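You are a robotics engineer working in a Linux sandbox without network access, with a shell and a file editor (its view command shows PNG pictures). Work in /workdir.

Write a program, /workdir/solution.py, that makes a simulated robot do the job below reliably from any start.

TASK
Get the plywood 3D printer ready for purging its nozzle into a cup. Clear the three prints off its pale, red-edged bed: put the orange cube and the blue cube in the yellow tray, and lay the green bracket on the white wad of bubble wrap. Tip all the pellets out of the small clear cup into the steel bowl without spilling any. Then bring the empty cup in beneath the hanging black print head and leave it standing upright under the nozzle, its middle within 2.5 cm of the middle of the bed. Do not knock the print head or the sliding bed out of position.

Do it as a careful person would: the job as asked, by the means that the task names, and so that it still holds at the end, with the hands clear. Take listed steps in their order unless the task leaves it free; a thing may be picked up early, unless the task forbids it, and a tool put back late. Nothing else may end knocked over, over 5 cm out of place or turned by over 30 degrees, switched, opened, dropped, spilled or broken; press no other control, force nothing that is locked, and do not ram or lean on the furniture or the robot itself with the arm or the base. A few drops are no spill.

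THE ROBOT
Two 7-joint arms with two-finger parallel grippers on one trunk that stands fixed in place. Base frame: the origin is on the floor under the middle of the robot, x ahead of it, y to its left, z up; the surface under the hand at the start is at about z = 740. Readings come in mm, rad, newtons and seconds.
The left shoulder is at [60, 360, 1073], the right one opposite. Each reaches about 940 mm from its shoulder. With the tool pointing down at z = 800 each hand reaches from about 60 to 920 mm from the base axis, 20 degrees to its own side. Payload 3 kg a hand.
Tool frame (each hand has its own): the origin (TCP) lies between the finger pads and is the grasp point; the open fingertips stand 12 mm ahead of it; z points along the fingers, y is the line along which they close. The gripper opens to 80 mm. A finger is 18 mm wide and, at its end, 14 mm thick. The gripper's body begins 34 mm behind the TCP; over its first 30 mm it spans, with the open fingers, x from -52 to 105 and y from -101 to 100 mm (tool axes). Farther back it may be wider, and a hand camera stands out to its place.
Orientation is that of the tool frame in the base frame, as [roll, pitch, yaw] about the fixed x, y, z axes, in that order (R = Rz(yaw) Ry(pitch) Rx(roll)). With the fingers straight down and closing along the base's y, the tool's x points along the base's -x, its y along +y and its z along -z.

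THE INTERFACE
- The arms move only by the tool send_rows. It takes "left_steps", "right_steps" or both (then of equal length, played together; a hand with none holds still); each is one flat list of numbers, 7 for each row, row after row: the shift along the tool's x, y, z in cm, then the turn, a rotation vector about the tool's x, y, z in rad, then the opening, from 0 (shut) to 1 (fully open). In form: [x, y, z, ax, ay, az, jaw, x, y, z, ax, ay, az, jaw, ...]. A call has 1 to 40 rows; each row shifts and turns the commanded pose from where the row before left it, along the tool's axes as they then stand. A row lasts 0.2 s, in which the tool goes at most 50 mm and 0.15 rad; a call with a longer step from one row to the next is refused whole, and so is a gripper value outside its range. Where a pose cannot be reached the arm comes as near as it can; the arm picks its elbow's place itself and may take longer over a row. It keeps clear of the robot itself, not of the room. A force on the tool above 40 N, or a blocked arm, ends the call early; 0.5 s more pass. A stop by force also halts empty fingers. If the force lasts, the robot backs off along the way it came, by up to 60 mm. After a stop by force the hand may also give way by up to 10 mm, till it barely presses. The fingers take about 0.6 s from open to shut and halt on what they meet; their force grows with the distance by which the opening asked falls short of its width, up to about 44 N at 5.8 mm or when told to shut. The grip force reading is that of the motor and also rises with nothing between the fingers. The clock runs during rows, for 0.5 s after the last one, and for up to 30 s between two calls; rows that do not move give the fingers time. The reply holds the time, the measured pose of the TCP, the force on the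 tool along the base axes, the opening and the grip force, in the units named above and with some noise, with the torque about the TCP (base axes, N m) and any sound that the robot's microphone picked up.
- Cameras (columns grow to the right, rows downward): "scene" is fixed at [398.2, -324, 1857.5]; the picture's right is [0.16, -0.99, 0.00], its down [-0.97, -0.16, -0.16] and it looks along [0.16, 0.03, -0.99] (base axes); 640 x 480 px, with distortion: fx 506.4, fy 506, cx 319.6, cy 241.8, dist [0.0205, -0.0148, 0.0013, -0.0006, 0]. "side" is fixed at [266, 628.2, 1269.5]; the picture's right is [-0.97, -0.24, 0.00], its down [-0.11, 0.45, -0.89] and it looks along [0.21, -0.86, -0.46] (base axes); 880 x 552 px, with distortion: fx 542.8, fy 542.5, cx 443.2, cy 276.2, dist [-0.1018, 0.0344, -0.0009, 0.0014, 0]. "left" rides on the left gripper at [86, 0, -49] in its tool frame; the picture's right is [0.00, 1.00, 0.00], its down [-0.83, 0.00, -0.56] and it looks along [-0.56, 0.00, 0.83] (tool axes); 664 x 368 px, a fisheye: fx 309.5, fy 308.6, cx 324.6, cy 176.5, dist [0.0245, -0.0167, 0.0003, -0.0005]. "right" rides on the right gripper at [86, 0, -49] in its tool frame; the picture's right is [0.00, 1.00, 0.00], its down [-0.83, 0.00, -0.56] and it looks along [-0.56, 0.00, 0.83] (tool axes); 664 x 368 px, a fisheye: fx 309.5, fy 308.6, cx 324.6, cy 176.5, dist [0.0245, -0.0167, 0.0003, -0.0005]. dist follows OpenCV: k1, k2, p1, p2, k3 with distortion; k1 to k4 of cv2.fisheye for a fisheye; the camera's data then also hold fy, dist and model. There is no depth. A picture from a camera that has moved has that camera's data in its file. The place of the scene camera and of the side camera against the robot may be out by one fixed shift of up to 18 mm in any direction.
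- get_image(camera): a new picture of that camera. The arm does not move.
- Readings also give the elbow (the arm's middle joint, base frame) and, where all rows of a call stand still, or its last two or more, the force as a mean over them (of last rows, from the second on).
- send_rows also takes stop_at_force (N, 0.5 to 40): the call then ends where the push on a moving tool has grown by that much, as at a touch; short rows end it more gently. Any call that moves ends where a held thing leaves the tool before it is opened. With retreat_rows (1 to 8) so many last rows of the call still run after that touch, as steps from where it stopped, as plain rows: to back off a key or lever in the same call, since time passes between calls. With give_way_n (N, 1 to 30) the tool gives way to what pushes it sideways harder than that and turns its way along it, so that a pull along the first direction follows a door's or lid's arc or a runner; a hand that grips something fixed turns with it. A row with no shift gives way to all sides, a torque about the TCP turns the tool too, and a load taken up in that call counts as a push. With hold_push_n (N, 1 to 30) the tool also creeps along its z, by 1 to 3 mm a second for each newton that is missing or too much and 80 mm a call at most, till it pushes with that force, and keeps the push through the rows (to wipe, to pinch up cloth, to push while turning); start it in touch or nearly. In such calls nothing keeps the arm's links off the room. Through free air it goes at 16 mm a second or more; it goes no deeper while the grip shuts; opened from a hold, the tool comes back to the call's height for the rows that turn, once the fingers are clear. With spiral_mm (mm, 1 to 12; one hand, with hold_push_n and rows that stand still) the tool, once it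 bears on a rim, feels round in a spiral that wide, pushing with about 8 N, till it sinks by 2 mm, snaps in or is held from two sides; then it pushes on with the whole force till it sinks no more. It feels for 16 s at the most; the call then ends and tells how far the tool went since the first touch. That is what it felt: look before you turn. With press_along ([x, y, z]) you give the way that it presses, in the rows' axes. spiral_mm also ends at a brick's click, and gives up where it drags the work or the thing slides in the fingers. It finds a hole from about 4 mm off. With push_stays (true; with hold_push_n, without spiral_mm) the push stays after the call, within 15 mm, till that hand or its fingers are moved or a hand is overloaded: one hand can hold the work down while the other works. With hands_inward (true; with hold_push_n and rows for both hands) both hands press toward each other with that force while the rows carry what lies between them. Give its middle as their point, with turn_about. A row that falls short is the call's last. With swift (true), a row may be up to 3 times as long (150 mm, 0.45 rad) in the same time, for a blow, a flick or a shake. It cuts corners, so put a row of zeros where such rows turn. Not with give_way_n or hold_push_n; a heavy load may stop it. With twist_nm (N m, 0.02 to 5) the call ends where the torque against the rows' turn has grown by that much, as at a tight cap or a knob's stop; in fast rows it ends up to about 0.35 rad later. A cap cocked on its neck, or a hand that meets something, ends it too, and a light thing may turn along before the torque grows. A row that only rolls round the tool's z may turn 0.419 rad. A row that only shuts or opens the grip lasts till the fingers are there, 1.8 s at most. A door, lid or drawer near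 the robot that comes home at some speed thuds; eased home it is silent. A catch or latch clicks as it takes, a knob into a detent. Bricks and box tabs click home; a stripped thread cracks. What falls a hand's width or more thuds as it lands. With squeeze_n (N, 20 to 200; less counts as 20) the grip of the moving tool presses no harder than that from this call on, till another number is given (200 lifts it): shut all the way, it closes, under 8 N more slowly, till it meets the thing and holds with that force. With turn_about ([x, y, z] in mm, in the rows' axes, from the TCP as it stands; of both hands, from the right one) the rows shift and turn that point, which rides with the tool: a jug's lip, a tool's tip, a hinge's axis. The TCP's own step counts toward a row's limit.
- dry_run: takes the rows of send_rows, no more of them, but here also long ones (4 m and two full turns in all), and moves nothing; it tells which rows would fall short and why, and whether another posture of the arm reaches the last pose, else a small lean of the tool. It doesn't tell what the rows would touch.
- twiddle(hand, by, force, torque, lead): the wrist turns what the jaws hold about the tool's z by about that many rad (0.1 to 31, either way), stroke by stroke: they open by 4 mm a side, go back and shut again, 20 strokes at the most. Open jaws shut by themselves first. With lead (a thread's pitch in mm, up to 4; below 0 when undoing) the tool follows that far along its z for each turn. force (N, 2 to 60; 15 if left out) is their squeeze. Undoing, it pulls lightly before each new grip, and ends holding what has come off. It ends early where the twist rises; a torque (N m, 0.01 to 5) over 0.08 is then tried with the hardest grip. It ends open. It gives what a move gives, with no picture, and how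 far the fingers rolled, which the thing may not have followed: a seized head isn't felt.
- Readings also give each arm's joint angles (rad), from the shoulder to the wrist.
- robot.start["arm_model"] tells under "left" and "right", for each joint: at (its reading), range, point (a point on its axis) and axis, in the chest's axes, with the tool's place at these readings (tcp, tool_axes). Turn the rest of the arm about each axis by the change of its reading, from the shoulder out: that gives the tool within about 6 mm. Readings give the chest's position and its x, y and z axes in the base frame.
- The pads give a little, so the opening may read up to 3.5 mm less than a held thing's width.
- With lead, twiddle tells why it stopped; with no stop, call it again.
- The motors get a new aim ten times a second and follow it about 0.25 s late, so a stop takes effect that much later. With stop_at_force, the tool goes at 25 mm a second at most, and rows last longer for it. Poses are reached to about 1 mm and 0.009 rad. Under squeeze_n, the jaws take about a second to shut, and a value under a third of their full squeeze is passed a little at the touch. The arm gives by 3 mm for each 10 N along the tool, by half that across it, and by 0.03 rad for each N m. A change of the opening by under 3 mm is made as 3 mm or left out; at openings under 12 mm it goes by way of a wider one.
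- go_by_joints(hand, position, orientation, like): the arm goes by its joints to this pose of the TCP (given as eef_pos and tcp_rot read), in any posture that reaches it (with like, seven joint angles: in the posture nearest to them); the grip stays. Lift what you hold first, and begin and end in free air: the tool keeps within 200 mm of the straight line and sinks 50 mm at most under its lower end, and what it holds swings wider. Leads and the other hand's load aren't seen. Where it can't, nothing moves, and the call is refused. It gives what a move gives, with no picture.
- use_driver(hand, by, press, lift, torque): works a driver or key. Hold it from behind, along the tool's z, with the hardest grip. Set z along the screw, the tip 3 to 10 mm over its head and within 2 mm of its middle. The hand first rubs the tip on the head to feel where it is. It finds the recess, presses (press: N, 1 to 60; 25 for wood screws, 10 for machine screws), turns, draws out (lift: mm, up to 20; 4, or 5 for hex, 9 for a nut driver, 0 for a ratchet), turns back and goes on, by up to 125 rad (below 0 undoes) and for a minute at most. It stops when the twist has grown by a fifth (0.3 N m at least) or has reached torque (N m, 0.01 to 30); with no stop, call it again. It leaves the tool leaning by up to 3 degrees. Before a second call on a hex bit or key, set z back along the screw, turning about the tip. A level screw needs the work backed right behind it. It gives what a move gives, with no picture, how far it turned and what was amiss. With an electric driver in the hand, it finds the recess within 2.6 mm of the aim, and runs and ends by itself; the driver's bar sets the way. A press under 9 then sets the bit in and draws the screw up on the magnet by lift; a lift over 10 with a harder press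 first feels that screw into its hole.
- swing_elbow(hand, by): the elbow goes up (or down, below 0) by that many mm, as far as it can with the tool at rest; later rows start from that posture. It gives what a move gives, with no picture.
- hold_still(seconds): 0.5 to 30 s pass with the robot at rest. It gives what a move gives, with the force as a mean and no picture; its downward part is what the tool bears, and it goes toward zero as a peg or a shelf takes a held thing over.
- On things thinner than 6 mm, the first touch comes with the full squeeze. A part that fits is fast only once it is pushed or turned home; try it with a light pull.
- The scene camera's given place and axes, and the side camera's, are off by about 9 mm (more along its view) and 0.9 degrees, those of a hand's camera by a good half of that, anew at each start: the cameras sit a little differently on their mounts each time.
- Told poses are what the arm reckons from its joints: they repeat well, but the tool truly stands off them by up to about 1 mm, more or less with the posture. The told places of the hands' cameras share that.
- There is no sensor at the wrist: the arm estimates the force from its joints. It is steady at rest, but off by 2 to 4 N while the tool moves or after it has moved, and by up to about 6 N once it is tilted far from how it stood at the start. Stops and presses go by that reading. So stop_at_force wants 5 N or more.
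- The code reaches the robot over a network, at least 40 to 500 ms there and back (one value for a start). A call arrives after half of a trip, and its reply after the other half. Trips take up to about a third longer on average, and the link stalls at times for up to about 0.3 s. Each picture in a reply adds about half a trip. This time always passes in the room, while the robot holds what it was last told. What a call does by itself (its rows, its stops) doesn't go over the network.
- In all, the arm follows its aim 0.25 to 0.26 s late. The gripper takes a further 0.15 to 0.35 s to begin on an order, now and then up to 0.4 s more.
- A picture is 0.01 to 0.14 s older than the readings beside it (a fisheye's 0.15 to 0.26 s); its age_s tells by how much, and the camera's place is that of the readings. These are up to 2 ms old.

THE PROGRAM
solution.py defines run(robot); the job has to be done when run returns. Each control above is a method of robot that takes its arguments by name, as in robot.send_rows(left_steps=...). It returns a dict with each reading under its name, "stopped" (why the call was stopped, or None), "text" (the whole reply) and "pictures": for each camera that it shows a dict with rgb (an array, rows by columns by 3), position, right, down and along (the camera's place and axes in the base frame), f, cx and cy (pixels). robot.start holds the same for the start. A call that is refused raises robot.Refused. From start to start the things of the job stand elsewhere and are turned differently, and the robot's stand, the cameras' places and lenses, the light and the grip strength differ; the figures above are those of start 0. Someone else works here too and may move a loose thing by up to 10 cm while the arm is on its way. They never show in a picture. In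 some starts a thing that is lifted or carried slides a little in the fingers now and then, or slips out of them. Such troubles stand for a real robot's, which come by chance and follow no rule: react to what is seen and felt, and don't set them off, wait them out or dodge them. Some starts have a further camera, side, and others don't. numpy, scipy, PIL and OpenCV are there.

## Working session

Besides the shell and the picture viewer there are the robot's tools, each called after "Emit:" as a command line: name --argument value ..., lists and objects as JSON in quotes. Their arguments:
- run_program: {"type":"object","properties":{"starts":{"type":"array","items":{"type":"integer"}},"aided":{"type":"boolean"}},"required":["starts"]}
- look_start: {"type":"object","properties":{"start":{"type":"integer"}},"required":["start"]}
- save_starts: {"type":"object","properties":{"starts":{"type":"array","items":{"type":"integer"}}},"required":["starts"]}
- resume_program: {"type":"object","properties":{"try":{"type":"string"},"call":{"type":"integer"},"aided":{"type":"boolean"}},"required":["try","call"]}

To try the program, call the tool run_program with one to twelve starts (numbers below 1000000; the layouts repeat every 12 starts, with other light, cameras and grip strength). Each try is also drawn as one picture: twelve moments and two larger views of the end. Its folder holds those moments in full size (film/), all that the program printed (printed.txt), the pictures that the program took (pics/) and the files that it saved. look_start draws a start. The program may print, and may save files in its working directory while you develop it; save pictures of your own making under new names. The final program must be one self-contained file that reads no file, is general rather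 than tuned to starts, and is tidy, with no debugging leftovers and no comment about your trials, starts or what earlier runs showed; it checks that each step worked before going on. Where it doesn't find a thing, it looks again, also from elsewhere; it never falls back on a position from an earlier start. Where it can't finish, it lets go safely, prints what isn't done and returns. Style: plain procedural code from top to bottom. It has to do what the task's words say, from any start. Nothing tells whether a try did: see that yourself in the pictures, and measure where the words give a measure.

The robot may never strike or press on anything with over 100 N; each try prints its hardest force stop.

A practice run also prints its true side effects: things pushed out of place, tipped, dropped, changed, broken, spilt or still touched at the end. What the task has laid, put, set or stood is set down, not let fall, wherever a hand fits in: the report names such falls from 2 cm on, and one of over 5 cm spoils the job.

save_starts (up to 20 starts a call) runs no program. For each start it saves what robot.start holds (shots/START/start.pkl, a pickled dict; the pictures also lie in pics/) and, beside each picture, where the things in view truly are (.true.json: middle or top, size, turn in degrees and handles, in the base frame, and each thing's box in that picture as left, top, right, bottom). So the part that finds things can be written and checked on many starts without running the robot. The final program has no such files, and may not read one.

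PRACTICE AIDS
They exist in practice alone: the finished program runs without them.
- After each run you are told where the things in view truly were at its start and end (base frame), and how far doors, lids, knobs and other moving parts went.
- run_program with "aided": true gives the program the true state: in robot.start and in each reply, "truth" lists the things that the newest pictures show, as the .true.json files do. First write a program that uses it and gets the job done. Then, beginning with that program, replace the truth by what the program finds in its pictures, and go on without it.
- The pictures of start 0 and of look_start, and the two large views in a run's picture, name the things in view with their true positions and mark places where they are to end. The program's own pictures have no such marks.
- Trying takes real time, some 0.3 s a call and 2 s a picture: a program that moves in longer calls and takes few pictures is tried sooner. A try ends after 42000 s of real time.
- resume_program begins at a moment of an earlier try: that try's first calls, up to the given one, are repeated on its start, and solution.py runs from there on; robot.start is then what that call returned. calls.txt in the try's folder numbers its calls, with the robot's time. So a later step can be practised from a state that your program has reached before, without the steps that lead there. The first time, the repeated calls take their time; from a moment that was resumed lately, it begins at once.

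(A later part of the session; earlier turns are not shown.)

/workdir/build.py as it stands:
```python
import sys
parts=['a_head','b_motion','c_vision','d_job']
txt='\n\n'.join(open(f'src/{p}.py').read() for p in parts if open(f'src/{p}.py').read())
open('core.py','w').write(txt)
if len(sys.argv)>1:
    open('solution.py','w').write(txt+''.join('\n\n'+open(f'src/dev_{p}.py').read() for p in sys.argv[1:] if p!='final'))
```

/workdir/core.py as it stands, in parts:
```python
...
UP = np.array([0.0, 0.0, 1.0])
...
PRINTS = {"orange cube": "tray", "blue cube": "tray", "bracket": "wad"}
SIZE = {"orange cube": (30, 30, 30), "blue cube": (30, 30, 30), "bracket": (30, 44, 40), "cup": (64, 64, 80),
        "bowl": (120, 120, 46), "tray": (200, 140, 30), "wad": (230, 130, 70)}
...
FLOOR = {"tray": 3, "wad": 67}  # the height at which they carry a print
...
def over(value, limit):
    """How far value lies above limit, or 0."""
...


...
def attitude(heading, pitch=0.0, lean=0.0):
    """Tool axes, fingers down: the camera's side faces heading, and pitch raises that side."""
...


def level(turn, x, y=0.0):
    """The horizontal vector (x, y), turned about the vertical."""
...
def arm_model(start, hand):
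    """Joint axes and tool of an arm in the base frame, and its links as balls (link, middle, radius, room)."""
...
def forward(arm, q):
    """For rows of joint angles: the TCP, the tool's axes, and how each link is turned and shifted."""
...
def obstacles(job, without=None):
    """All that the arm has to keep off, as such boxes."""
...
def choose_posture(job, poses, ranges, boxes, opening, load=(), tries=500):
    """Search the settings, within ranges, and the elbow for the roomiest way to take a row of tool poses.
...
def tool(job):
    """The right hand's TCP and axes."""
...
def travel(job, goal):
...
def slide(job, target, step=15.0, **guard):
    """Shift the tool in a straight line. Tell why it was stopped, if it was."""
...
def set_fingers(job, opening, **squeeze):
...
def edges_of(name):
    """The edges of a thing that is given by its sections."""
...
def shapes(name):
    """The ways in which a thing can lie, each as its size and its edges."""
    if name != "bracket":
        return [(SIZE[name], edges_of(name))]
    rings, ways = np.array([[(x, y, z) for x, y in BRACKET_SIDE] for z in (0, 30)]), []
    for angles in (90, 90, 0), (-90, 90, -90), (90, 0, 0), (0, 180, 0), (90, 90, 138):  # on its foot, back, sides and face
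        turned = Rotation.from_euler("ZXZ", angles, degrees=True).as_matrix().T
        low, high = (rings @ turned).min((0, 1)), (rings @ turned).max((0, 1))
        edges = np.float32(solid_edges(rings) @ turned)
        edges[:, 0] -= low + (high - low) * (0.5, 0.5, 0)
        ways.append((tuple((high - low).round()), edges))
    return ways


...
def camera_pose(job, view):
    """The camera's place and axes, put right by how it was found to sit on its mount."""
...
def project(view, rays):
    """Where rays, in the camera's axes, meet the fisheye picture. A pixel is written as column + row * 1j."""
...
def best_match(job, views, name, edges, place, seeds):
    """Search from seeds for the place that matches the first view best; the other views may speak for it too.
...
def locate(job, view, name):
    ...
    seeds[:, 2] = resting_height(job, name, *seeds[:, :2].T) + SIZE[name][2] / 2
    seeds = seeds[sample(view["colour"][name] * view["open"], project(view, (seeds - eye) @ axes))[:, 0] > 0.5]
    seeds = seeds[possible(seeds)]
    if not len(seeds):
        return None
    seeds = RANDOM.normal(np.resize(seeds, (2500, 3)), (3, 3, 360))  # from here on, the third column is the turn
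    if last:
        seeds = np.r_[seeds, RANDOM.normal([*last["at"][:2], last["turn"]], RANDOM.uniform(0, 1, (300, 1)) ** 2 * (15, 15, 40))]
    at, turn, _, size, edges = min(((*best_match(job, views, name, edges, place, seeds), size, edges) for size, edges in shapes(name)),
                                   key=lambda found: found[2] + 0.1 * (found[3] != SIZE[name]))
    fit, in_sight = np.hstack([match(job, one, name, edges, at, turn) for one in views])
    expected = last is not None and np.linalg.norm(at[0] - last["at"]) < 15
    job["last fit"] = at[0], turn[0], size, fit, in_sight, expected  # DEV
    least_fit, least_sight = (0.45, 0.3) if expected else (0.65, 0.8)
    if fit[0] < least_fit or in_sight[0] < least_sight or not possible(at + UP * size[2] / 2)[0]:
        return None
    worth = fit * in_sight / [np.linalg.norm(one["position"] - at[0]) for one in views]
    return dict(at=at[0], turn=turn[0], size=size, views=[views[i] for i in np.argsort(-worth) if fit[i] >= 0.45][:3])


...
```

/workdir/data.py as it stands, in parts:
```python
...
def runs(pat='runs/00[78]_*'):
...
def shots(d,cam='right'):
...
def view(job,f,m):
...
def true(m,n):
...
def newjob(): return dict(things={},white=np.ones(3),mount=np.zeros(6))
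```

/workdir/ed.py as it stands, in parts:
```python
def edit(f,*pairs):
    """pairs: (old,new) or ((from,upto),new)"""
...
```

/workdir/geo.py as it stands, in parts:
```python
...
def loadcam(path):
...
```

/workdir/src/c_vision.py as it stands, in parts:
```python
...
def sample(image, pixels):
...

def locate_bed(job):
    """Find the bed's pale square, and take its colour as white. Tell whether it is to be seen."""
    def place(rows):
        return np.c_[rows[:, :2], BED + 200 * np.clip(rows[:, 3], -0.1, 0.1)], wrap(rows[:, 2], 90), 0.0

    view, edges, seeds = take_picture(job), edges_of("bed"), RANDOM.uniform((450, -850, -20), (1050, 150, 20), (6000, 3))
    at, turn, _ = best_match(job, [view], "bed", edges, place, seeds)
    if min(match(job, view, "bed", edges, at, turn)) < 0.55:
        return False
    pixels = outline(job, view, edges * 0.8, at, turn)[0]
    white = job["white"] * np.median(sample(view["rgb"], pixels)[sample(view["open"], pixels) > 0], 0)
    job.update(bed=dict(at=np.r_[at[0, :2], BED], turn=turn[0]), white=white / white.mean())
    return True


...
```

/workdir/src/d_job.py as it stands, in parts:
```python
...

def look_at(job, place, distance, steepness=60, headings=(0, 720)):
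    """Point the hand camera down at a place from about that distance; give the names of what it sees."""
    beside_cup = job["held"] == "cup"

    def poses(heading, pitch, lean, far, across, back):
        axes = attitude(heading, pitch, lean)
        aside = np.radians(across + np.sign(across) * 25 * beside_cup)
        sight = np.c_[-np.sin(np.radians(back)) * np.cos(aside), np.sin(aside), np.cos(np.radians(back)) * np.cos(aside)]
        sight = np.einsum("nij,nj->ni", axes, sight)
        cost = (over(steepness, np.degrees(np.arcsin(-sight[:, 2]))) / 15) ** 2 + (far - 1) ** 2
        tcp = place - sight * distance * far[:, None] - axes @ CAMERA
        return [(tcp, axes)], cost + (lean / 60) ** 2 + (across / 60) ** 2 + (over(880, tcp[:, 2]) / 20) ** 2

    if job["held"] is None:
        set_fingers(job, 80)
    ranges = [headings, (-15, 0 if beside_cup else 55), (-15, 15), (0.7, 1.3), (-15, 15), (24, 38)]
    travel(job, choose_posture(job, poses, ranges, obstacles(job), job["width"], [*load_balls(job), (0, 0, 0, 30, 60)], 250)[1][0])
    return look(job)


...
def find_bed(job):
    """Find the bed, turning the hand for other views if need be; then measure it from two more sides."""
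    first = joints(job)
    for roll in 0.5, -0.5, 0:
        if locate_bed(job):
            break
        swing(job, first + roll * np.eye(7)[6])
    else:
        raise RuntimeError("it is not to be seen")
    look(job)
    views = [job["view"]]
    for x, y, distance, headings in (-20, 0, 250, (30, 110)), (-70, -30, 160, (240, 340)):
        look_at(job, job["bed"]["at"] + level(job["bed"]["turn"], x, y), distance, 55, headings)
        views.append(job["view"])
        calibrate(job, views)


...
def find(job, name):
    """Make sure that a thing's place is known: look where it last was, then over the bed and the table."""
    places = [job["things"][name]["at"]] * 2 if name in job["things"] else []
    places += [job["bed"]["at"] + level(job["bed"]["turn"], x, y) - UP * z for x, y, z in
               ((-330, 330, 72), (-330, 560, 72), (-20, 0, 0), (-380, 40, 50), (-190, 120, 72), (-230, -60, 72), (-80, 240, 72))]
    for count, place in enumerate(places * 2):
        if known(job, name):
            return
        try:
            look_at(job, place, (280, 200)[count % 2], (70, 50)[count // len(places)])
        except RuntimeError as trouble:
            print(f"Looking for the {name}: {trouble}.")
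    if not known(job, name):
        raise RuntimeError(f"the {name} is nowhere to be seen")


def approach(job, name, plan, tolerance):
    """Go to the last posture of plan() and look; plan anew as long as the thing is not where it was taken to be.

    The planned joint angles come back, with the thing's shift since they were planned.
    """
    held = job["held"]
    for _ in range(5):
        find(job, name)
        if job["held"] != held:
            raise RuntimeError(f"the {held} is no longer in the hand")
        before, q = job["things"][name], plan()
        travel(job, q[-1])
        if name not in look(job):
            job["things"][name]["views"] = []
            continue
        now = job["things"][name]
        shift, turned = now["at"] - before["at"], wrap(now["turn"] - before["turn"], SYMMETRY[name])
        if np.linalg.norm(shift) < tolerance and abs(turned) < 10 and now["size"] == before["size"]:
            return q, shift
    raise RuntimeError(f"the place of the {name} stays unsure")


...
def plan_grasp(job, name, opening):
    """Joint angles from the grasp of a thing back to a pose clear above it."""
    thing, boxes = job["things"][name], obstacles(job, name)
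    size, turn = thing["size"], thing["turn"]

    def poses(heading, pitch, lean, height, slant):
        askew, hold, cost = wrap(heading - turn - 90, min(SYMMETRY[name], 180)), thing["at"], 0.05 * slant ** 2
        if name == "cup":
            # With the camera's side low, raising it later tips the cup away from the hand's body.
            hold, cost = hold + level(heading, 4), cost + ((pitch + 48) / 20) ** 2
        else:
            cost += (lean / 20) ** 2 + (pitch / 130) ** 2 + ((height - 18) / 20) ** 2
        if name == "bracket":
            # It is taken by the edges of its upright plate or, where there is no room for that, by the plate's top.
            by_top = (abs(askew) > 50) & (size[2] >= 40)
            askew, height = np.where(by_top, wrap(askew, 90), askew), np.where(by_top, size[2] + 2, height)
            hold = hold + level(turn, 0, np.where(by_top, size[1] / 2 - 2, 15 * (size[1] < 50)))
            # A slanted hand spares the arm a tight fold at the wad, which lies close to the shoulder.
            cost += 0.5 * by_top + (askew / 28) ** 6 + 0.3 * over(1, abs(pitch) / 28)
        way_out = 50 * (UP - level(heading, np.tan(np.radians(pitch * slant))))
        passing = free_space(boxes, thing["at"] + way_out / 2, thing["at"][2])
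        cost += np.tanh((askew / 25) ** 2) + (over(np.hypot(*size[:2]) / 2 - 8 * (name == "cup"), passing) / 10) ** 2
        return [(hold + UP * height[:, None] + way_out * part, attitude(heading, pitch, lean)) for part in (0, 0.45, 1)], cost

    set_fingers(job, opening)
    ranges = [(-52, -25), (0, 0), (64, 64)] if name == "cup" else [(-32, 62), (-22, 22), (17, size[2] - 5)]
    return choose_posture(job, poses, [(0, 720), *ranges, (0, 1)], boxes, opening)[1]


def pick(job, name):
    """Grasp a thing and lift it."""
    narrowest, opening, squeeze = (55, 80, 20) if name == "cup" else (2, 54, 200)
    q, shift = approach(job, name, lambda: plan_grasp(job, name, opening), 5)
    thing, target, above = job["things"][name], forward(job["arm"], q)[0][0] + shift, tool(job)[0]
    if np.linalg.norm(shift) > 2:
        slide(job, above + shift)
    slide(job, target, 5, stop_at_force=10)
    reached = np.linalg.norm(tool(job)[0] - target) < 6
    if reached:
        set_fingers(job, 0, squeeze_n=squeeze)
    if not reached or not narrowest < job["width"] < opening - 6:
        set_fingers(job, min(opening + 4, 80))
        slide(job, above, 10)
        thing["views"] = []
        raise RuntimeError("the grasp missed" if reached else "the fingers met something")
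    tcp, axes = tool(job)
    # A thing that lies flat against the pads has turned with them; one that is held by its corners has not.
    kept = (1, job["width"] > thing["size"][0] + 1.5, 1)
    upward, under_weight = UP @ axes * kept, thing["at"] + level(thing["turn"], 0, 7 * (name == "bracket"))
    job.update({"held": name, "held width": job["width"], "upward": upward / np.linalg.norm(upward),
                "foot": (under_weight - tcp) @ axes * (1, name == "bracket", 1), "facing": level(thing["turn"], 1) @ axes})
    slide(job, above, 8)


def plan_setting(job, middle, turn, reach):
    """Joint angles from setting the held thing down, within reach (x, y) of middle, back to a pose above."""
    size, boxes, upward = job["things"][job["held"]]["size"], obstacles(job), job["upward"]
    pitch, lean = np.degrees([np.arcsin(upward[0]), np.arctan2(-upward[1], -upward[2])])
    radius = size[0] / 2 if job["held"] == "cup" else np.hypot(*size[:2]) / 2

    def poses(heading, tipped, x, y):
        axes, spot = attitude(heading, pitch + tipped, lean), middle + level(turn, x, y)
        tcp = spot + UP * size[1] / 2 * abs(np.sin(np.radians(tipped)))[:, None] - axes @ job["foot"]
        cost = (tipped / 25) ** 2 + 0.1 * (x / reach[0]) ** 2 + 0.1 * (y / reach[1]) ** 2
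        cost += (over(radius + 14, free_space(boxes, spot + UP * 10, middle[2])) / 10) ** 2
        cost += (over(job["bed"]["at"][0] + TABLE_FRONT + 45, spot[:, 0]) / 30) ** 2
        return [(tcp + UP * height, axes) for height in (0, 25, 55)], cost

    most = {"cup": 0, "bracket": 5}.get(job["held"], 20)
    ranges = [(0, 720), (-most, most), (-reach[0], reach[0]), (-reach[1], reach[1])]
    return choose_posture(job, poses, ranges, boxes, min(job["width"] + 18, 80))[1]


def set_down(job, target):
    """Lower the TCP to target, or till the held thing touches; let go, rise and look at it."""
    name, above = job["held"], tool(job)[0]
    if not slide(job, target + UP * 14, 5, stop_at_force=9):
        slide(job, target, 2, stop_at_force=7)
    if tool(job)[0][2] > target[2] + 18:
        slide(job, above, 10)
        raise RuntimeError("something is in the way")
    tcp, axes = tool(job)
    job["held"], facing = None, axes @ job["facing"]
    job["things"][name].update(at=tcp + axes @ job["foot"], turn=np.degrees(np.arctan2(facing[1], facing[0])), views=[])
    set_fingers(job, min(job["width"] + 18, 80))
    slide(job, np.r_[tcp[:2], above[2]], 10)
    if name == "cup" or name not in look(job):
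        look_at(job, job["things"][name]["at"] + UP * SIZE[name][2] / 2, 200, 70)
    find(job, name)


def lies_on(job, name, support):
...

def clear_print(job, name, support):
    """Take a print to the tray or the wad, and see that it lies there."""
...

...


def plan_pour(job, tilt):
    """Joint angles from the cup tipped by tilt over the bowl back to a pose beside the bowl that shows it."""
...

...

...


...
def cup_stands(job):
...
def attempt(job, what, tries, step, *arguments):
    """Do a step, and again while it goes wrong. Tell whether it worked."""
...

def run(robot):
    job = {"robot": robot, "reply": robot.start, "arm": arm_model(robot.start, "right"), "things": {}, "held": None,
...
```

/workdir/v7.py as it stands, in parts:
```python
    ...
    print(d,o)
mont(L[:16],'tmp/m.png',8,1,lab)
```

```bash
cd /workdir; cat data.py; cat runs/009_start19/printed.txt | cut -c1-220; grep -l "left the tool" runs/*/log.txt; grep -h -B1 -A4 "left the tool" runs/00[78]*/log.txt | cut -c1-200 | head -60
```

```text
import pickle,glob,numpy as np
from geo import loadcam
def runs(pat='runs/00[78]_*'):
    return sorted(glob.glob(pat),key=lambda d:(d[:8],int(d.split('start')[1])))
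def shots(d,cam='right'):
    M=pickle.load(open(d+'/meta.pkl','rb'))['meta']
    F=[f for f in sorted(glob.glob(f'{d}/pics/*_{cam}.png')) if '/000_' not in f]
    M=[m for m in M if m['camera']==cam]
    assert len(F)==len(M),(d,len(F),len(M))
    return list(zip(F,M))
import types, core as C
from scipy.spatial.transform import Rotation
def picture(job,f,m):
    c=loadcam(f)
    job['robot']=types.SimpleNamespace(get_image=lambda camera:{'pictures':{camera:c}})
    job.update(reply={'right_eef_pos':m['tool'][0],'right_tcp_rot':Rotation.from_matrix(m['tool'][1]).as_euler('xyz')},**{k:m[k] for k in('held','width','foot','upward','poured')})
    if m['held']: job['things'].setdefault(m['held'],dict(m['things'][m['held']],views=[]))
def view(job,f,m):
    picture(job,f,m); return C.take_picture(job)
def true(m,n):
    t=m['truth'][n]; return np.r_[t['centre'][:2],812. if n=='bed' else t.get('foot_top_z',[740.])[0]],float(t.get('yaw',0))
C.command=lambda *a,**k:None
def newjob(): return dict(things={},white=np.ones(3),mount=np.zeros(6))
      #8 saw tray [-275.  566.  740.] 14  fit 0.84/1.00 err [-6.  7.  0.] -0
      #8 saw orange cube [   2. -122.  812.] -86  fit 0.86/1.00 err [ 5. -8.  0.] 5
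      #13 saw bowl [-329.  376.  740.] 10  fit 0.78/0.31 err [-9.  6.  0.] 0
 35.2 bed [ 744.3 -404.4  812. ] -0.2 [ 0.6 -0.3  9.9 -0.1 -0.1  0.4]
 63.9 #38 send_rows stopped in row 7 (right hand): the held thing left the tool; the commanded pose is now the measured one [733.5, -493.0, 884.3] [-1.4, 1.0, 1.3] 0.0 {}
Clearing the orange cube: the orange cube slipped out of the fingers.
 73.7 lies orange cube [725.0, -500.0, 827.0] 90
      #43 saw orange cube [-20. -96. 812.] -51  fit 0.97/1.00 err [-1. -0. -0.] -0
 81.3 MOVED orange cube [725.0, -500.0, 827.0] -141.0 -> [716.0, -412.0, 827.0] -108.0 90 tcp [ 711. -484.  880.]
      #52 saw orange cube [-29.  -7. 812.] 128  fit 0.98/1.00 err [-0.  1.  0.] -34
      #57 saw orange cube [-29.  -7. 812.] 128  fit 0.97/1.00 err [-1.  1. -0.] -34
122.3 in hand orange cube off [ 1.4 -0.9 -0.1] tilt 92/2
135.0 lies orange cube [487.0, 157.0, 759.0] 90
      #76 saw orange cube [-259.  562.  743.] -167  fit 0.96/1.00 err [-1.  0. -1.] 16
      #95 saw orange cube [-258.  561.  743.] -166  fit 0.89/1.00 err [-1. -0. -1.] 17
179.1 lies blue cube [421.0, 142.0, 759.0] 0
230.9 lies bracket [342.0, -431.0, 827.0] 6
314.0 flecks 0.11
343.1 lies cup [741.0, -406.0, 852.0] 0
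Done.
cpu 62
runs/007_start0/log.txt
runs/007_start4/log.txt
runs/008_start18/log.txt
runs/009_start19/log.txt
 25.8 #18 send [817.4, -480.5, 833.2] w30.0 F[0.1, 0.2, 1.5] q[0.31, 0.93, -0.54, 1.61, -0.32, 0.24, -1.95]  
 27.8 #19 send [813.0, -476.3, 881.3] w19.9 F[-0.9, -0.5, 0.2] q[0.33, 0.82, -0.55, 1.67, -0.35, 0.3, -1.98]  stopped in row 7 (right hand): the held thing left the tool; the commanded pose is now the
 25.8 #19 send_rows stopped in row 7 (right hand): the held thing left the tool; the commanded pose is now the measured one [813.0, -476.3, 881.3] [-0.9, -0.5, 0.2] 19.9 {'stopped in row 7 (right hand
    plan_setting [704.9  -1.3   7.5  -4.8]
 30.4 #20 go_b [597.2, -389.8, 860.8] w0.0 F[2.0, -0.3, 2.1] q[0.56, 0.34, -0.6, 2.39, -0.58, 0.26, -1.93] dev elbow 3 wrist 1 
 32.2 #21 send [596.7, -389.1, 861.1] w79.6 F[1.6, 0.3, 2.2] q[0.56, 0.34, -0.6, 2.39, -0.58, 0.26, -1.93]  
    look_at [574.1  14.7  -0.3   1.    0.2  35.3]
--
 59.0 38 dev elbow 141 wrist 227 [2.03, 0.78, -0.82, 2.05, 0.29, 0.54, -1.77] [1.574, 0.572, -0.791, 2.251, 0.106, 0.379, -2.0]
 60.6 #38 go_b [491.7, 5.4, 842.7] w0.0 F[-17.6, 27.8, -0.9] q[1.57, 0.57, -0.79, 2.25, 0.11, 0.38, -2.0] dev elbow 141 wrist 227 stopped (right hand): the held thing left the tool; the commanded pose
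 59.0 #38 go_by_joints stopped (right hand): the held thing left the tool; the commanded pose is now the measured one [491.7, 5.4, 842.7] [-17.6, 27.8, -0.9] 0.0 {'stopped (right hand)': 'the held thi
 63.1 #39 send [491.4, 4.4, 842.2] w79.5 F[0.2, 0.3, 0.2] q[1.61, 0.59, -0.82, 2.24, 0.09, 0.4, -1.96]  
    look_at [347.4  18.8   3.7   1.   -1.2  34.3]
 64.9 #40 go_b [496.3, -13.7, 930.6] w79.5 F[0.6, 1.0, 2.0] q[2.03, 0.6, -1.28, 2.32, 0.72, 0.5, -2.68] dev elbow 21 wrist 9 
 64.9 lies blue cube [444.0, -116.0, 755.0] 180
--
 81.6 50 dev elbow 77 wrist 107 [0.29, 0.24, -0.4, 2.31, 0.11, 0.5, 1.2] [0.265, 0.466, -0.459, 2.037, 0.515, 0.658, 1.682]
 83.0 #50 go_b [660.9, -462.1, 879.3] w0.0 F[1.2, 0.2, -0.4] q[0.26, 0.47, -0.46, 2.04, 0.52, 0.66, 1.68] dev elbow 77 wrist 107 stopped (right hand): the held thing left the tool; the commanded pose 
 81.6 #50 go_by_joints stopped (right hand): the held thing left the tool; the commanded pose is now the measured one [660.9, -462.1, 879.3] [1.2, 0.2, -0.4] 0.0 {}
 85.0 #51 send [660.9, -462.1, 879.3] w80.0 F[1.2, 0.1, -0.3] q[0.26, 0.47, -0.46, 2.04, 0.52, 0.66, 1.68]  
    look_at [682.   16.5  -1.6   0.9   0.8  20.1]
 87.5 #52 go_b [640.5, -473.6, 882.9] w80.0 F[0.8, -0.4, 0.1] q[0.38, 0.44, -0.57, 2.12, 0.4, 0.61, 0.68] dev elbow 0 wrist 1 
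 89.8 #53 go_b [620.2, -482.6, 889.1] w80.0 F[0.4, 0.1, 0.6] q[0.47, 0.39, -0.66, 2.2, 0.26, 0.56, -0.3] dev elbow 5 wrist 3 
--
114.3 #67 send [670.7, -483.3, 831.3] w29.9 F[0.2, -0.2, 0.0] q[0.1, 0.58, -0.32, 1.96, 0.45, 0.61, 1.62]  
116.4 #68 send [670.0, -485.6, 879.4] w0.0 F[-0.1, -1.6, -0.8] q[0.13, 0.48, -0.36, 1.97, 0.39, 0.69, 1.66]  stopped in row 7 (right hand): the held thing left the tool; the commanded pose is now the 
114.3 #68 send_rows stopped in row 7 (right hand): the held thing left the tool; the commanded pose is now the measured one [670.0, -485.6, 879.4] [-0.1, -1.6, -0.8] 0.0 {}
118.5 #69 send [669.9, -485.5, 879.3] w79.6 F[-0.1, -1.2, -0.6] q[0.13, 0.48, -0.36, 1.97, 0.39, 0.69, 1.66]  
    look_at [315.5  28.6  -3.4   1.   -0.7  28.5]
120.4 #70 go_b [560.4, -406.0, 875.7] w79.6 F[0.2, -1.0, -0.7] q[0.6, 0.28, -0.69, 2.35, 0.45, 0.66, 1.36] dev elbow 3 wrist 2 
122.7 #71 go_b [573.5, -420.2, 864.5] w79.6 F[0.0, 0.7, 0.0] q[0.71, 0.37, -0.79, 2.33, 0.47, 0.58, 0.35] dev elbow 5 wrist 2 
```

```bash
cd /workdir; cat > k1.py <<'E'
import sys,cv2,numpy as np,data as D,core as C
from geo import loadcam
tiles=[]
for d in D.runs(sys.argv[1]):
    for f,m in D.shots(d):
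        for n in ('orange cube','blue cube'):
            if n not in m['seen'] or m['held']==n: continue
            t=m['truth'][n]; c=loadcam(f); job=dict(mount=m['mount'] if m.get('mount') is not None else np.zeros(6))
            eye,ax=C.camera_pose(job,c); r=(np.array(t['centre'])-eye); dist=np.linalg.norm(r)
            if dist>float(sys.argv[2]): continue
            p=C.project(c,(r@ax)[None])[0]; h=int(30*310/dist)
            if not(h<p.real<664-h and h*.7<p.imag<368-h*.7): continue
            im=cv2.getRectSubPix(cv2.imread(f),(2*h,2*h),(p.real,p.imag)); im=cv2.resize(im,(160,160),interpolation=cv2.INTER_CUBIC)
            cv2.putText(im,'%s #%d d%d t%d'%(d.split('start')[1],m['n'],dist,t['tilt']),(2,12),0,.4,(0,255,255),1); tiles.append(im)
tiles=tiles[:48]
while len(tiles)%8: tiles.append(tiles[0]*0)
cv2.imwrite('tmp/m.png',np.vstack([np.hstack(tiles[i:i+8]) for i in range(0,len(tiles),8)]))
E
python3 k1.py 'runs/009_*' 215
```

```text
(no output)
```

View /workdir/tmp/m.png

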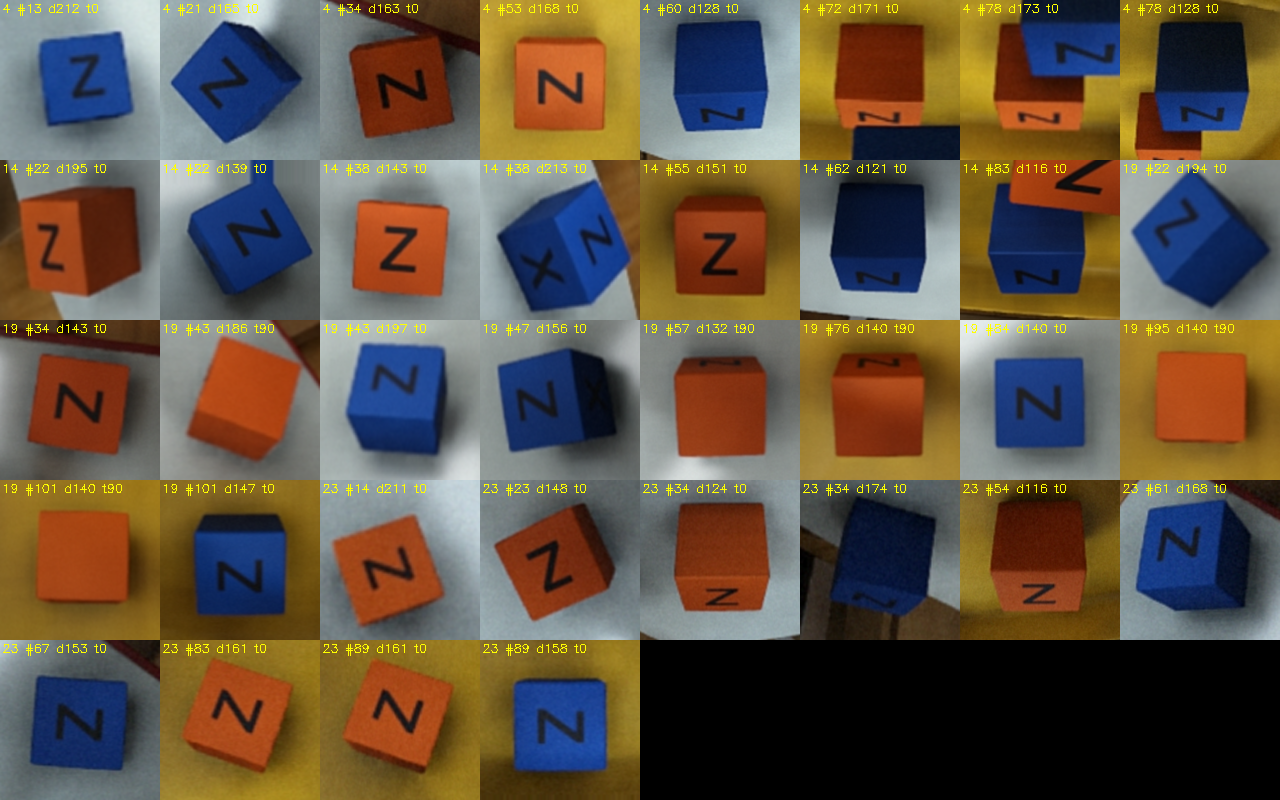

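```bash
cd /workdir; cp -r src src_v9; cat ed.py; cat v5.py; cat mock.py
```

```text
def edit(f,*pairs):
    """pairs: (old,new) or ((from,upto),new)"""
    s=open(f).read()
    for a,b in pairs:
        if isinstance(a,tuple):
            i=s.index(a[0]); j=s.index(a[1],i) if a[1] else len(s); s=s[:i]+b+s[j:]
        else:
            assert a in s,a; s=s.replace(a,b)
    open(f,'w').write(s)
"""sequential replay of look() on recorded runs: python3 v5.py [glob]"""
import os; os.environ['OMP_NUM_THREADS']=os.environ['OPENBLAS_NUM_THREADS']='1'
from data import *; import time,sys,cv2
from multiprocessing import Pool
cv2.setNumThreads(1)
np.set_printoptions(suppress=True,precision=1,linewidth=200)
def one(d):
    S=shots(d); job=newjob(); R=[]; L=[]
    if d.endswith('007_start4'): S=S[:6]
    picture(job,*S[0]); assert C.locate_bed(job); C.calibrate(job,[view(job,*S[i]) for i in((0,2,3) if d<'runs/009' else (0,1,2))]); held=None
    L.append('%s bed %s %.1f'%(d[5:],(job['bed']['at']-true(S[0][1],'bed')[0])[:2],job['bed']['turn']))
    if d<'runs/009': job['things'].update({n:dict(at=true(S[-1][1],n)[0]+[4,3,0],turn=true(S[-1][1],n)[1]+2,size=C.SIZE[n],views=[view(job,*S[0])]) for n in('tray','wad')})
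    for f,m in S:
        v=view(job,f,m)
        if held and m['held']!=held: job['things'][held].update(at=m['things'][held]['at'],views=[])
        for n,t in m['things'].items():
            if n in job['things'] and (t.get('error')==np.inf or t.get('views')==0): job['things'][n].update(at=t['at'],views=[])
        held=m['held']
        for n in('tray','wad','bowl','cup',*C.PRINTS):
            if n==held: continue
            job['last fit']=None; t=time.time(); th=C.locate(job,v,n); t=time.time()-t
            if th: job['things'][n]=th
            if n not in m['truth']:
                if th: L.append('   %s %s ghost %s'%(f[-13:-10],n,th['at']))
                continue
            at,turn=true(m,n); tf,ts=np.ravel(C.match(job,v,n,C.shapes(n)[0][1],at[None],np.array([turn]))); dist=np.linalg.norm(at-v['position']); lf=job['last fit']
            e=lf and lf[0]-at; a=lf and C.wrap(lf[1]-turn,C.SYMMETRY[n]); R.append(dict(n=n,f=f,seen=bool(th),e=e,a=a,d=dist,ts=ts,t=t,lf=lf))
            tag='WRONG' if th and (np.linalg.norm(e)>8+4*(n=='wad') or abs(a)>8 or th['size']!=C.SIZE[n]) else 'missed' if not th and (ts>.8 and dist<min(450,2.3*(v['position'][2]-at[2]-30)) or ts>.3 and dist<200) else 'nearly' if lf and not th and lf[3][0]>.57 and lf[4][0]>.6 and np.linalg.norm(e)>30 else None
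            if tag: L.append('   %s %s %s d%.0f true %.2f/%.2f'%(f[-13:-10],n,tag,dist,tf,ts)+(' found %.2f/%.2f e%s a%.0f %s'%(lf[3][0],lf[4][0],e.round(),a,lf[2][1]) if lf else ''))
    return R,L,{k:job[k] for k in('white','mount','bed')}
if __name__=='__main__':
    D=runs(*sys.argv[1:]); O=Pool(2).map(one,D,1); R=sum([o[0] for o in O],[]); print('\n'.join(sum([o[1] for o in O],[]))); pickle.dump({**pickle.load(open('tmp/cal.pkl','rb')),**{d:o[2] for d,o in zip(D,O)}},open('tmp/cal.pkl','wb'))
    for n in('tray','wad','bowl','cup',*C.PRINTS):
        r=[x for x in R if x['n']==n and x['seen']]; near=[x for x in r if x['d']<250]
        print(n,len(r),'t %.2f'%np.mean([x['t'] for x in r]),'fit',np.percentile([100*x['lf'][3][0] for x in r],[0,10,50]),'near',len(near),np.percentile([100*x['lf'][3][0] for x in near],[0,10,50]),'err',np.percentile([np.linalg.norm(x['e']) for x in near],[50,90,100]),'bias',np.mean([x['e'] for x in near],0),'ang',np.percentile([abs(x['a']) for x in near],[50,100]))
"""kinematic offline test of the planner: python3 mock.py first last (>=12: random layouts)"""
import os; os.environ['OMP_NUM_THREADS']=os.environ['OPENBLAS_NUM_THREADS']='1'
import sys,pickle,time,numpy as np,types
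import core as C
from tr import truth
from scipy.spatial.transform import Rotation as Ro
np.set_printoptions(suppress=True,precision=2,linewidth=200)
BN=['table','leftarm','ped','sh','pedL','shL','bed','head','nozzle','bar','sideL','sideR','rodL','rodR','motL','motR','beam','wire1','wire2','board','muffs','tape','carton','camp','desk','console','encl']
def layout(s):
    T=truth(s%12); W={}; cubes=['orange cube','blue cube']
    for t in T:
        n={'printed bracket':'bracket','pellet cup':'cup','sorting bowl':'bowl','kitting tray floor':'tray','wad of bubble wrap':'wad'}.get(t['name'])
        if t['name']=='test cube': n=cubes.pop(0)
        if t['name']=='plywood printer bed': bed=np.r_[t['centre'][:2],812.]
        if n: W[n]=dict(at=np.r_[t.get('centre',t.get('top'))[:2],812. if n in C.PRINTS else 740.],turn=t['yaw'],size=C.SIZE[n],views=[1])
    if s>=12:
        g=np.random.default_rng(s)
        while 1:
            P=g.uniform((-121,-117),(75,112),(3,2))
            if min(np.linalg.norm(P[i]-P[i-1]) for i in range(3))>59: break
        for n,p in zip(C.PRINTS,P): W[n].update(at=bed+[*p,0],turn=g.uniform(0,360))
        while 1:
            c,b=g.uniform((-440,180),(-260,460),(2,2))
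            tb=np.float32([*(W['tray']['at']-bed)[:2],0,200,140,30,W['tray']['turn'],0,1])
            if 115<np.linalg.norm(c-b)<240 and b[1]>240 and C.gap(tb,*c,0)>45 and C.gap(tb,*b,0)>70 and C.gap(np.float32([-274,93,0,70,130,30,0,0,1]),*c,0)>45: break
        W['cup']['at']=np.r_[bed[:2]+c,740]; W['bowl']['at']=np.r_[bed[:2]+b,740]
    return bed,W
def test(s,verbose=False):
    st=pickle.load(open(f'shots/{s%36}/start.pkl','rb')); bed,W=layout(s)
    arm=C.arm_model(st,'right'); S=dict(q=np.array(st['right_joint angles']),w=80.,t=0.,n=0,job=None,worst=(9,),low=[]); r0={k:v for k,v in st.items() if k!='pictures'}
    def reply():
        p,T=C.forward(arm,S['q'][None])[:2]; S['n']+=1
        return {**r0,'right_joint angles':S['q'].copy(),'right_eef_pos':p[0],'right_tcp_rot':Ro.from_matrix(T[0]).as_euler('xyz'),'right_gripper_width':S['w'],'stopped':None}
    def check(Q,kind):
        job=S['job'] or dict(bed=dict(at=bed,turn=0.),things=W,held=None)
        near=min(W,key=lambda n:np.linalg.norm(W[n]['at'][:2]-C.forward(arm,Q)[0][:,:2],axis=1).min()+999*(n in('tray','wad','bowl'))) if kind=='rows' else None
        B=C.obstacles(job,near); B[:,8]=1; a=dict(arm,room=arm['room']*0+1); H=C.HAND; C.HAND=[h[:4]+(1,) for h in H]
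        load=[l[:4]+(1,) for l in C.load_balls(job)] if kind!='rows' else []
        C.HAND=H; B=C.obstacles(job,near); d=[C.crowding(arm,Q,[b],S['w'],C.load_balls(job) if kind!='rows' else []).min() for b in B]
        k=int(np.argmin(d))
        if d[k]<.55: S['low'].append('%s:%s:%s %.2f'%(S.get('phase',''),kind,BN[k] if k<len(BN) else 'thing%d'%(k-len(BN)),d[k]))
    def go_by_joints(hand,position,orientation,like):
        if hand=='right':
            q=np.array(like); check(np.linspace(S['q'],q,25),'go'); S['t']+=1+1.3*np.abs(q-S['q']).max(); S['q']=q
            if verbose: print('   go',np.round(position),q)
        elif verbose: print('   left',position,np.array(like))
        return reply()
    def send_rows(right_steps,**k):
        Q=[S['q']]
        for row in np.reshape(right_steps,(-1,7)):
            p,T=C.forward(arm,Q[-1][None])[:2]; Q.append(C.inverse(arm,Q[-1][None],p+T[0]@row[:3]*10,T,3)[0][0])
        S['q']=Q[-1]; S['t']+=.7+.2*len(Q); p=C.forward(arm,Q[-1][None])[0][0]
        if row[6]>0:
            if S.get('held'): W[S['held']]['at']=S['job']['things'][S['held']]['at'].copy(); S['held']=None
            S['w']=row[6]*80
        elif not S.get('held'):
            S['held']=min((*C.PRINTS,'cup'),key=lambda n:np.linalg.norm(W[n]['at'][:2]-p[:2])); S['w']=63. if S['held']=='cup' else 30.
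        check(np.array(Q),'rows'); return reply()
    def look(job):
        for n in W:
            if n!=job['held']: job['things'][n]=dict(W[n])
        return set(W)
    def find_bed(job):
        S['job']=job; job['bed']=dict(at=bed,turn=0.); job['view']=0; return True
    C.look,C.locate_bed,C.calibrate,C.flecks=look,find_bed,lambda *a:0,lambda *a:0
    if not hasattr(C,'cp0'): C.cp0=C.choose_posture
    notes=[]
    def cp(job,poses,*a,**k):
        kind=poses.__qualname__.split('.')[0]; S['phase']=kind.replace('plan_','')+str(sum(n[0]=='g' for n in notes)+(kind=='plan_grasp')); t=time.time(); x,q=C.cp0(job,poses,*a,**k); x=x.copy(); x[0]%=360
        sn=C.strain(arm,q).max()
        if verbose: print(kind,x,'strain %.2f cpu %.1f'%(sn,time.time()-t))
        if kind in('plan_grasp','plan_pour','plan_setting'): notes.append(kind[5]+','.join('%.0f'%v for v in x[:4 if kind=='plan_grasp' else 2])+('!%.1f'%sn if sn>.15 else ''))
        return x,q
    C.choose_posture=cp
    robot=types.SimpleNamespace(start=st,Refused=KeyError,go_by_joints=go_by_joints,send_rows=send_rows,hold_still=lambda seconds:reply())
    t=time.time(); print('==',s,end=' '); C.run(robot); print('  calls',S['n'],'sim %.0f cpu %.0f'%(S['t'],time.time()-t),' '.join(notes),'\n   ',S['low'],flush=True)
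if __name__=='__main__':
    for s in range(int(sys.argv[1]),int(sys.argv[2])+1): test(s,len(sys.argv)>3)
```

```bash
cd /workdir; python3 - <<'E'
from ed import edit
edit('src/c_vision.py',('def locate_bed(job):','''def letter_on(job, view, cube, face):
    """How much a face of a cube looks like the Z that marks its top, and with how many pixels to the mm it shows."""
    (eye, axes), middle = camera_pose(job, view), cube["at"] + (UP + face) * cube["size"][2] / 2
    across = np.cross(UP, face) + level(cube["turn"], face[2])
    down, right = np.mgrid[-13:13.1:0.5, -13:13.1:0.5][..., None]
    pixels = project(view, (middle + right * across + down * np.cross(across, face) - eye) @ axes)
    letter = cv2.polylines(np.ones((37, 37), np.float32), [np.int32([(8, 5), (28, 5), (8, 31), (28, 31)])], False, 0, 3)
    patch, letter = sample(view["rgb"], pixels).max(2), cv2.GaussianBlur(letter, (0, 0), 1.5)
    likeness = max(cv2.matchTemplate(patch, np.rot90(letter, turns), cv2.TM_CCOEFF_NORMED).max() for turns in (0, 1))
    return likeness, view["f"] * face @ (eye - middle) / ((eye - middle) ** 2).sum() * sample(view["open"], pixels).min()


def locate_bed(job):'''))
E
python3 build.py; cat > k2.py <<'E'
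import sys,cv2,numpy as np,pickle,data as D,core as C
np.set_printoptions(suppress=True,precision=2,linewidth=200)
R=[];P=[]
for d in D.runs(sys.argv[1]):
    M=pickle.load(open(d+'/meta.pkl','rb'))
    job=D.newjob(); job['mount']=M['mount'] if M.get('mount') is not None and d>'runs/009' else pickle.load(open('tmp/cal.pkl','rb'))[d]['mount']
    for f,m in D.shots(d):
        v=None
        for n in ('orange cube','blue cube'):
            if n not in m.get('seen',m['truth']) or m['held']==n or m['truth'][n]['tilt']>5: continue
            at,turn=D.true(m,n); v=v or D.view(job,f,m); cube=dict(at=at,turn=turn,size=(30,30,30))
            for i,face in enumerate([C.UP,*C.level(turn+90*np.arange(4),1)]):
                l,s=C.letter_on(job,v,cube,face)
                if s>.3: R.append((i,n[0]=='b',l,s)); P.append((f,n))
R=np.array(R)
for lo,hi in((.3,.5),(.5,.7),(.7,1),(1,1.5),(1.5,4)):
    k=(R[:,3]>lo)&(R[:,3]<=hi); t=k&(R[:,0]==0); s=k&(R[:,0]>0)
    print(lo,hi,'top',t.sum(),np.percentile(R[t,2],[0,10,50,90]),'side',s.sum(),np.percentile(R[s,2],[50,90,100]))
for r,p in zip(R,P):
    if r[3]>.6 and ((r[0]==0 and r[2]<.65) or (r[0]>0 and r[2]>.5)): print(p,r)
E
python3 k2.py 'runs/00[89]_*'
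```

```text
0.3 0.5 top 51 [0.67 0.7  0.78 0.86] side 96 [0.28 0.48 0.58]
0.5 0.7 top 4 [0.79 0.81 0.9  0.95] side 23 [0.17 0.42 0.53]
0.7 1 top 9 [0.92 0.92 0.94 0.96] side 5 [0.2  0.43 0.51]
1 1.5 top 34 [0.9  0.94 0.96 0.97] side 17 [0.24 0.53 0.54]
1.5 4 top 52 [0.89 0.93 0.95 0.97] side 25 [0.15 0.37 0.53]
('runs/008_start14/pics/029_right.png', 'blue cube') [4.   1.   0.53 1.01]
('runs/008_start19/pics/026_right.png', 'blue cube') [4.   1.   0.53 1.43]
('runs/008_start21/pics/050_right.png', 'blue cube') [4.   1.   0.53 1.62]
('runs/009_start14/pics/048_right.png', 'blue cube') [4.   1.   0.54 1.02]
('runs/009_start19/pics/059_right.png', 'blue cube') [4.   1.   0.51 0.79]
```

```bash
cd /workdir; python3 - <<'E'
from ed import edit
edit('src/c_vision.py',
('''each as its size and its edges."""''','''each as its size, its edges and the way that its top faces."""'''),
('return [(SIZE[name], edges_of(name))]','return [(SIZE[name], edges_of(name), UP)]'),
('ways.append((tuple((high - low).round()), edges))','ways.append((tuple((high - low).round()), edges, turned[1]))'),
(('    at, turn, _, size, edges = min(','    fit, in_sight = np.hstack'),
'''    found = [(*best_match(job, views, name, shape[1], place, seeds), *shape) for shape in shapes(name)]
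    at, turn, _, size, edges, top = min(found, key=lambda one: one[2] + 0.1 * (one[3] != SIZE[name]))
'''),
('''    return dict(at=at[0], turn=turn[0], size=size, views=[views[i] for i in np.argsort(-worth) if fit[i] >= 0.45][:3])''',
'''    views = [views[i] for i in np.argsort(-worth) if fit[i] >= 0.45]
    return dict(at=at[0], turn=turn[0], size=size, top=level(turn[0], *top[:2]) + UP * top[2], views=views[:3])'''))
edit('src/d_job.py',
(('def look_at(','    beside_cup ='),'''def look_at(job, place, distance, leeway=30, headings=(0, 720), side=UP):
    """Look at a place from about that distance and that side; give the names of what the hand camera sees."""
'''),
('cost = (over(steepness, np.degrees(np.arcsin(-sight[:, 2]))) / 15) ** 2 + (far - 1) ** 2','cost = (over(np.degrees(np.arccos(-sight @ side)), leeway) / 15) ** 2 + (far - 1) ** 2'),
('distance, 55, headings)','distance, 35, headings)'),
('(70, 50)[count','(20, 40)[count'),
('/ 2, 200, 70)','/ 2, 200, 20)'),
('def approach(job','''def top_of(job, name):
    """The way that a print's top faces. Of a cube whose Z is not to be seen, it is taken to be the side most hidden."""
    find(job, name)
    thing = job["things"][name]
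    if name == "bracket":
        return thing["top"]
    faces, views = np.r_[[UP], level(thing["turn"] + np.arange(0, 360, 90), 1)], thing["views"][:]
    for count in range(len(faces) + 1):
        likeness, detail = np.transpose([[letter_on(job, view, thing, face) for face in faces] for view in views])
        likeness, detail = (likeness * (detail > 0.5)).max(1), detail.max(1)
        if likeness.max() > 0.7:
            return faces[likeness.argmax()]
        if count == 0 or count < len(faces) and detail[count] < 0.6:
            side = (UP + faces[count]) / np.linalg.norm(UP + faces[count])
            seen = look_at(job, thing["at"] + UP * thing["size"][2] / 2, 190, 15, side=side)
            if name not in seen or np.linalg.norm(job["things"][name]["at"] - thing["at"]) > 5:
                job["things"][name]["views"] = []
                raise RuntimeError(f"the {name} is not where it was")
            views.append(job["view"])
    return faces[1 + detail[1:].argmin()]


def approach(job'''),
(('def pick(job, name):','    thing, target, above ='),'''def plan_roll(job, name, opening, top):
    """The same for a print that lies on its side: the hand leans toward its top, so as to lean the other way later."""
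    thing = job["things"][name]
    bearing = thing["turn"] + 90 * round((np.degrees(np.arctan2(top[1], top[0])) - thing["turn"]) / 90)
    hold = thing["at"] + level(bearing, -13 if name == "bracket" else 4)

    def poses(further, height):
        axes = attitude(bearing + 180 * (further > 0), further + np.where(further > 0, 44, -20))
        return [(hold + UP * (height[:, None] + lift), axes) for lift in (0, 22, 50)], ((16 - abs(further)) / 30) ** 2

    return choose_posture(job, poses, [(-16, 16), (17, 25)], obstacles(job, name), opening)[1]


def pick(job, name, top=UP):
    """Grasp a thing, so that it can be set down with its side that faces top uppermost, and lift it."""
    def plan():
        set_fingers(job, opening)
        return plan_grasp(job, name, opening) if top is UP else plan_roll(job, name, opening, top)

    narrowest, opening, squeeze = (55, 80, 20) if name == "cup" else (2, 54 if top is UP else 62, 200)
    q, shift = approach(job, name, plan, 5)
'''),
('''    set_fingers(job, opening)
    ranges = [(-52''','''    ranges = [(-52'''),
('''    upward, under_weight = UP @ axes * kept, thing["at"] + level(thing["turn"], 0, 7 * (name == "bracket"))
''','''    middle = thing["at"] + UP * thing["size"][2] / 2 + level(thing["turn"], 0, 7 * (name == "bracket" and top is UP))
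    upward, under_weight = top @ axes * kept, middle - top * (thing["size"] if top is UP else SIZE[name])[2] / 2
'''),
(('def plan_setting(','    size, boxes, upward'),'''def plan_setting(job, middle, turn, reach, most_tilt=20, headings=(0, 720)):
    """Joint angles from setting the held thing down, within reach (x, y) of middle, back to a pose above."""
'''),
(('    def poses(heading, tipped, x, y):','        cost += (over(radius + 14'),'''    def poses(heading, tilt, x, y):
        axes, spot = attitude(heading, pitch + tilt, lean), middle + level(turn, x, y)
        tcp = spot + UP * size[1] / 2 * abs(np.sin(np.radians(tilt)))[:, None] - axes @ job["foot"]
        tcp[:, 2] = np.maximum(tcp[:, 2], middle[2] + 16)  # the fingertips reach below the TCP
        cost = 0.6 * (tilt / most_tilt) ** 2 + 0.1 * (x / reach[0]) ** 2 + 0.1 * (y / reach[1]) ** 2
'''),
(('    most = {"cup": 0','    return choose_posture(job, poses, ranges, boxes, min('),'''    tilts = (0, 0) if job["held"] == "cup" else (-most_tilt, most_tilt)
    ranges = [headings, tilts, (-reach[0], reach[0]), (-reach[1], reach[1])]
'''),
(('def clear_print(','def plan_pour'),'''def stand_up(job, name):
    """If a print has fallen over, bring it back on to its foot on the bed, by a quarter turn at a time."""
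    for _ in range(6):
        headings = (0, 720)
        if job["held"] is None:
            top = top_of(job, name)
            if top[2] > 0.5:
                return
            top = level(np.degrees(np.arctan2(top[1], top[0])), 1)
            try:
                plan_roll(job, name, 62, top)
            except RuntimeError:
                # Where it lies there is no room for that: first lay it with its top toward the open side.
                pick(job, name)
                across = tool(job)[1][:, 1]
                headings = np.add((190, 270), np.degrees(np.arctan2(np.cross(top, across)[2], top @ across)))
            else:
                pick(job, name, top)
        q = plan_setting(job, job["bed"]["at"] + level(job["bed"]["turn"], -55), job["bed"]["turn"], (40, 85), 26, headings)
        travel(job, q[-1])
        set_down(job, forward(job["arm"], q)[0][0])
    raise RuntimeError(f"the {name} does not come upright")


def clear_print(job, name, support):
    """Take a print to the tray or the wad, and see that it lies there."""
    def plan():
        under, limits = job["things"][support], ((55, 25), 20) if support == "tray" else ((12, 2), 4)
        return plan_setting(job, under["at"] + UP * FLOOR[support], under["turn"], *limits)

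    if job["held"] is None:
        find(job, support)
        find(job, name)
        attempt(job, f"Righting the {name}", 3, stand_up, name)
    if job["held"] is None:
        if name in job["set down"] and lies_on(job, name, support):
            return
        pick(job, name)
    q, shift = approach(job, support, plan, 8)
    set_down(job, forward(job["arm"], q)[0][0] + shift)
    if not lies_on(job, name, support):
        raise RuntimeError(f"the {name} has not come to lie on the {support}")


'''),
('''    slide(job, above, 8)
''','''    job["set down"].discard(name)
    slide(job, above, 8)
'''),
('''    set_fingers(job, min(job["width"] + 18, 80))
    slide(job, np.r_''','''    job["set down"].add(name)
    set_fingers(job, min(job["width"] + 18, 80))
    slide(job, np.r_'''),
(('def run(robot):',None),'''def undone(job):
    steps = [f"{name} to the {support}" for name, support in PRINTS.items() if not lies_on(job, name, support)]
    return steps + ["pellets into the bowl"] * (not job["emptied"]) + ["cup under the nozzle"] * (not cup_stands(job))


def do_steps(job):
    """Go through the steps in their order, as far as they work; what is found done is passed over."""
    for name, support in PRINTS.items():
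        if not attempt(job, f"Clearing the {name}", 5, clear_print, name, support):
            if not attempt(job, "Letting go", 3, put_aside):
                return
    if all(lies_on(job, *pair) for pair in PRINTS.items()) and (job["emptied"] or attempt(job, "Pouring", 4, pour)):
        attempt(job, "Standing the cup", 5, stand_cup)


def run(robot):
    job = {"robot": robot, "reply": robot.start, "arm": arm_model(robot.start, "right"), "things": {}, "held": None,
           "opening": 80.0, "width": robot.start["right_gripper_width"], "white": np.ones(3), "mount": np.zeros(6),
           "set down": set(), "poured": False, "emptied": False}
    first_steps = ("Making room", 2, make_room), ("Finding the bed", 3, find_bed), ("Finding the things", 2, find_things)
    if all(attempt(job, *step) for step in first_steps):
        # A further round is for a print that the others had hemmed in, or for what someone has moved since.
        for _ in range(3):
            do_steps(job)
            if not (attempt(job, "Letting go", 3, put_aside) and attempt(job, "Withdrawing", 2, survey) and undone(job)):
                break
    print("Not done: " + "; ".join(undone(job)) if undone(job) else "Done.")
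'''))
E
python3 build.py; python3 - <<'E'
import sys; sys.path.insert(0,'/workdir')
import core as C, numpy as np
for s,e,t in C.shapes('bracket'): print(s,t.round(2), e[:,0].mean(0).round())
E
```

```text
(np.float64(30.0), np.float64(44.0), np.float64(40.0)) [-0.  0.  1.] [ 0.  5. 16.]
(np.float64(30.0), np.float64(40.0), np.float64(44.0)) [ 0. -1.  0.] [ 0.  4. 17.]
(np.float64(40.0), np.float64(44.0), np.float64(30.0)) [-1.  0.  0.] [ 4.  5. 15.]
(np.float64(44.0), np.float64(40.0), np.float64(30.0)) [ 0. -1.  0.] [ 5.  4. 15.]
(np.float64(30.0), np.float64(59.0), np.float64(33.0)) [ 0.   -0.67 -0.74] [ 0. -1. 10.]
```

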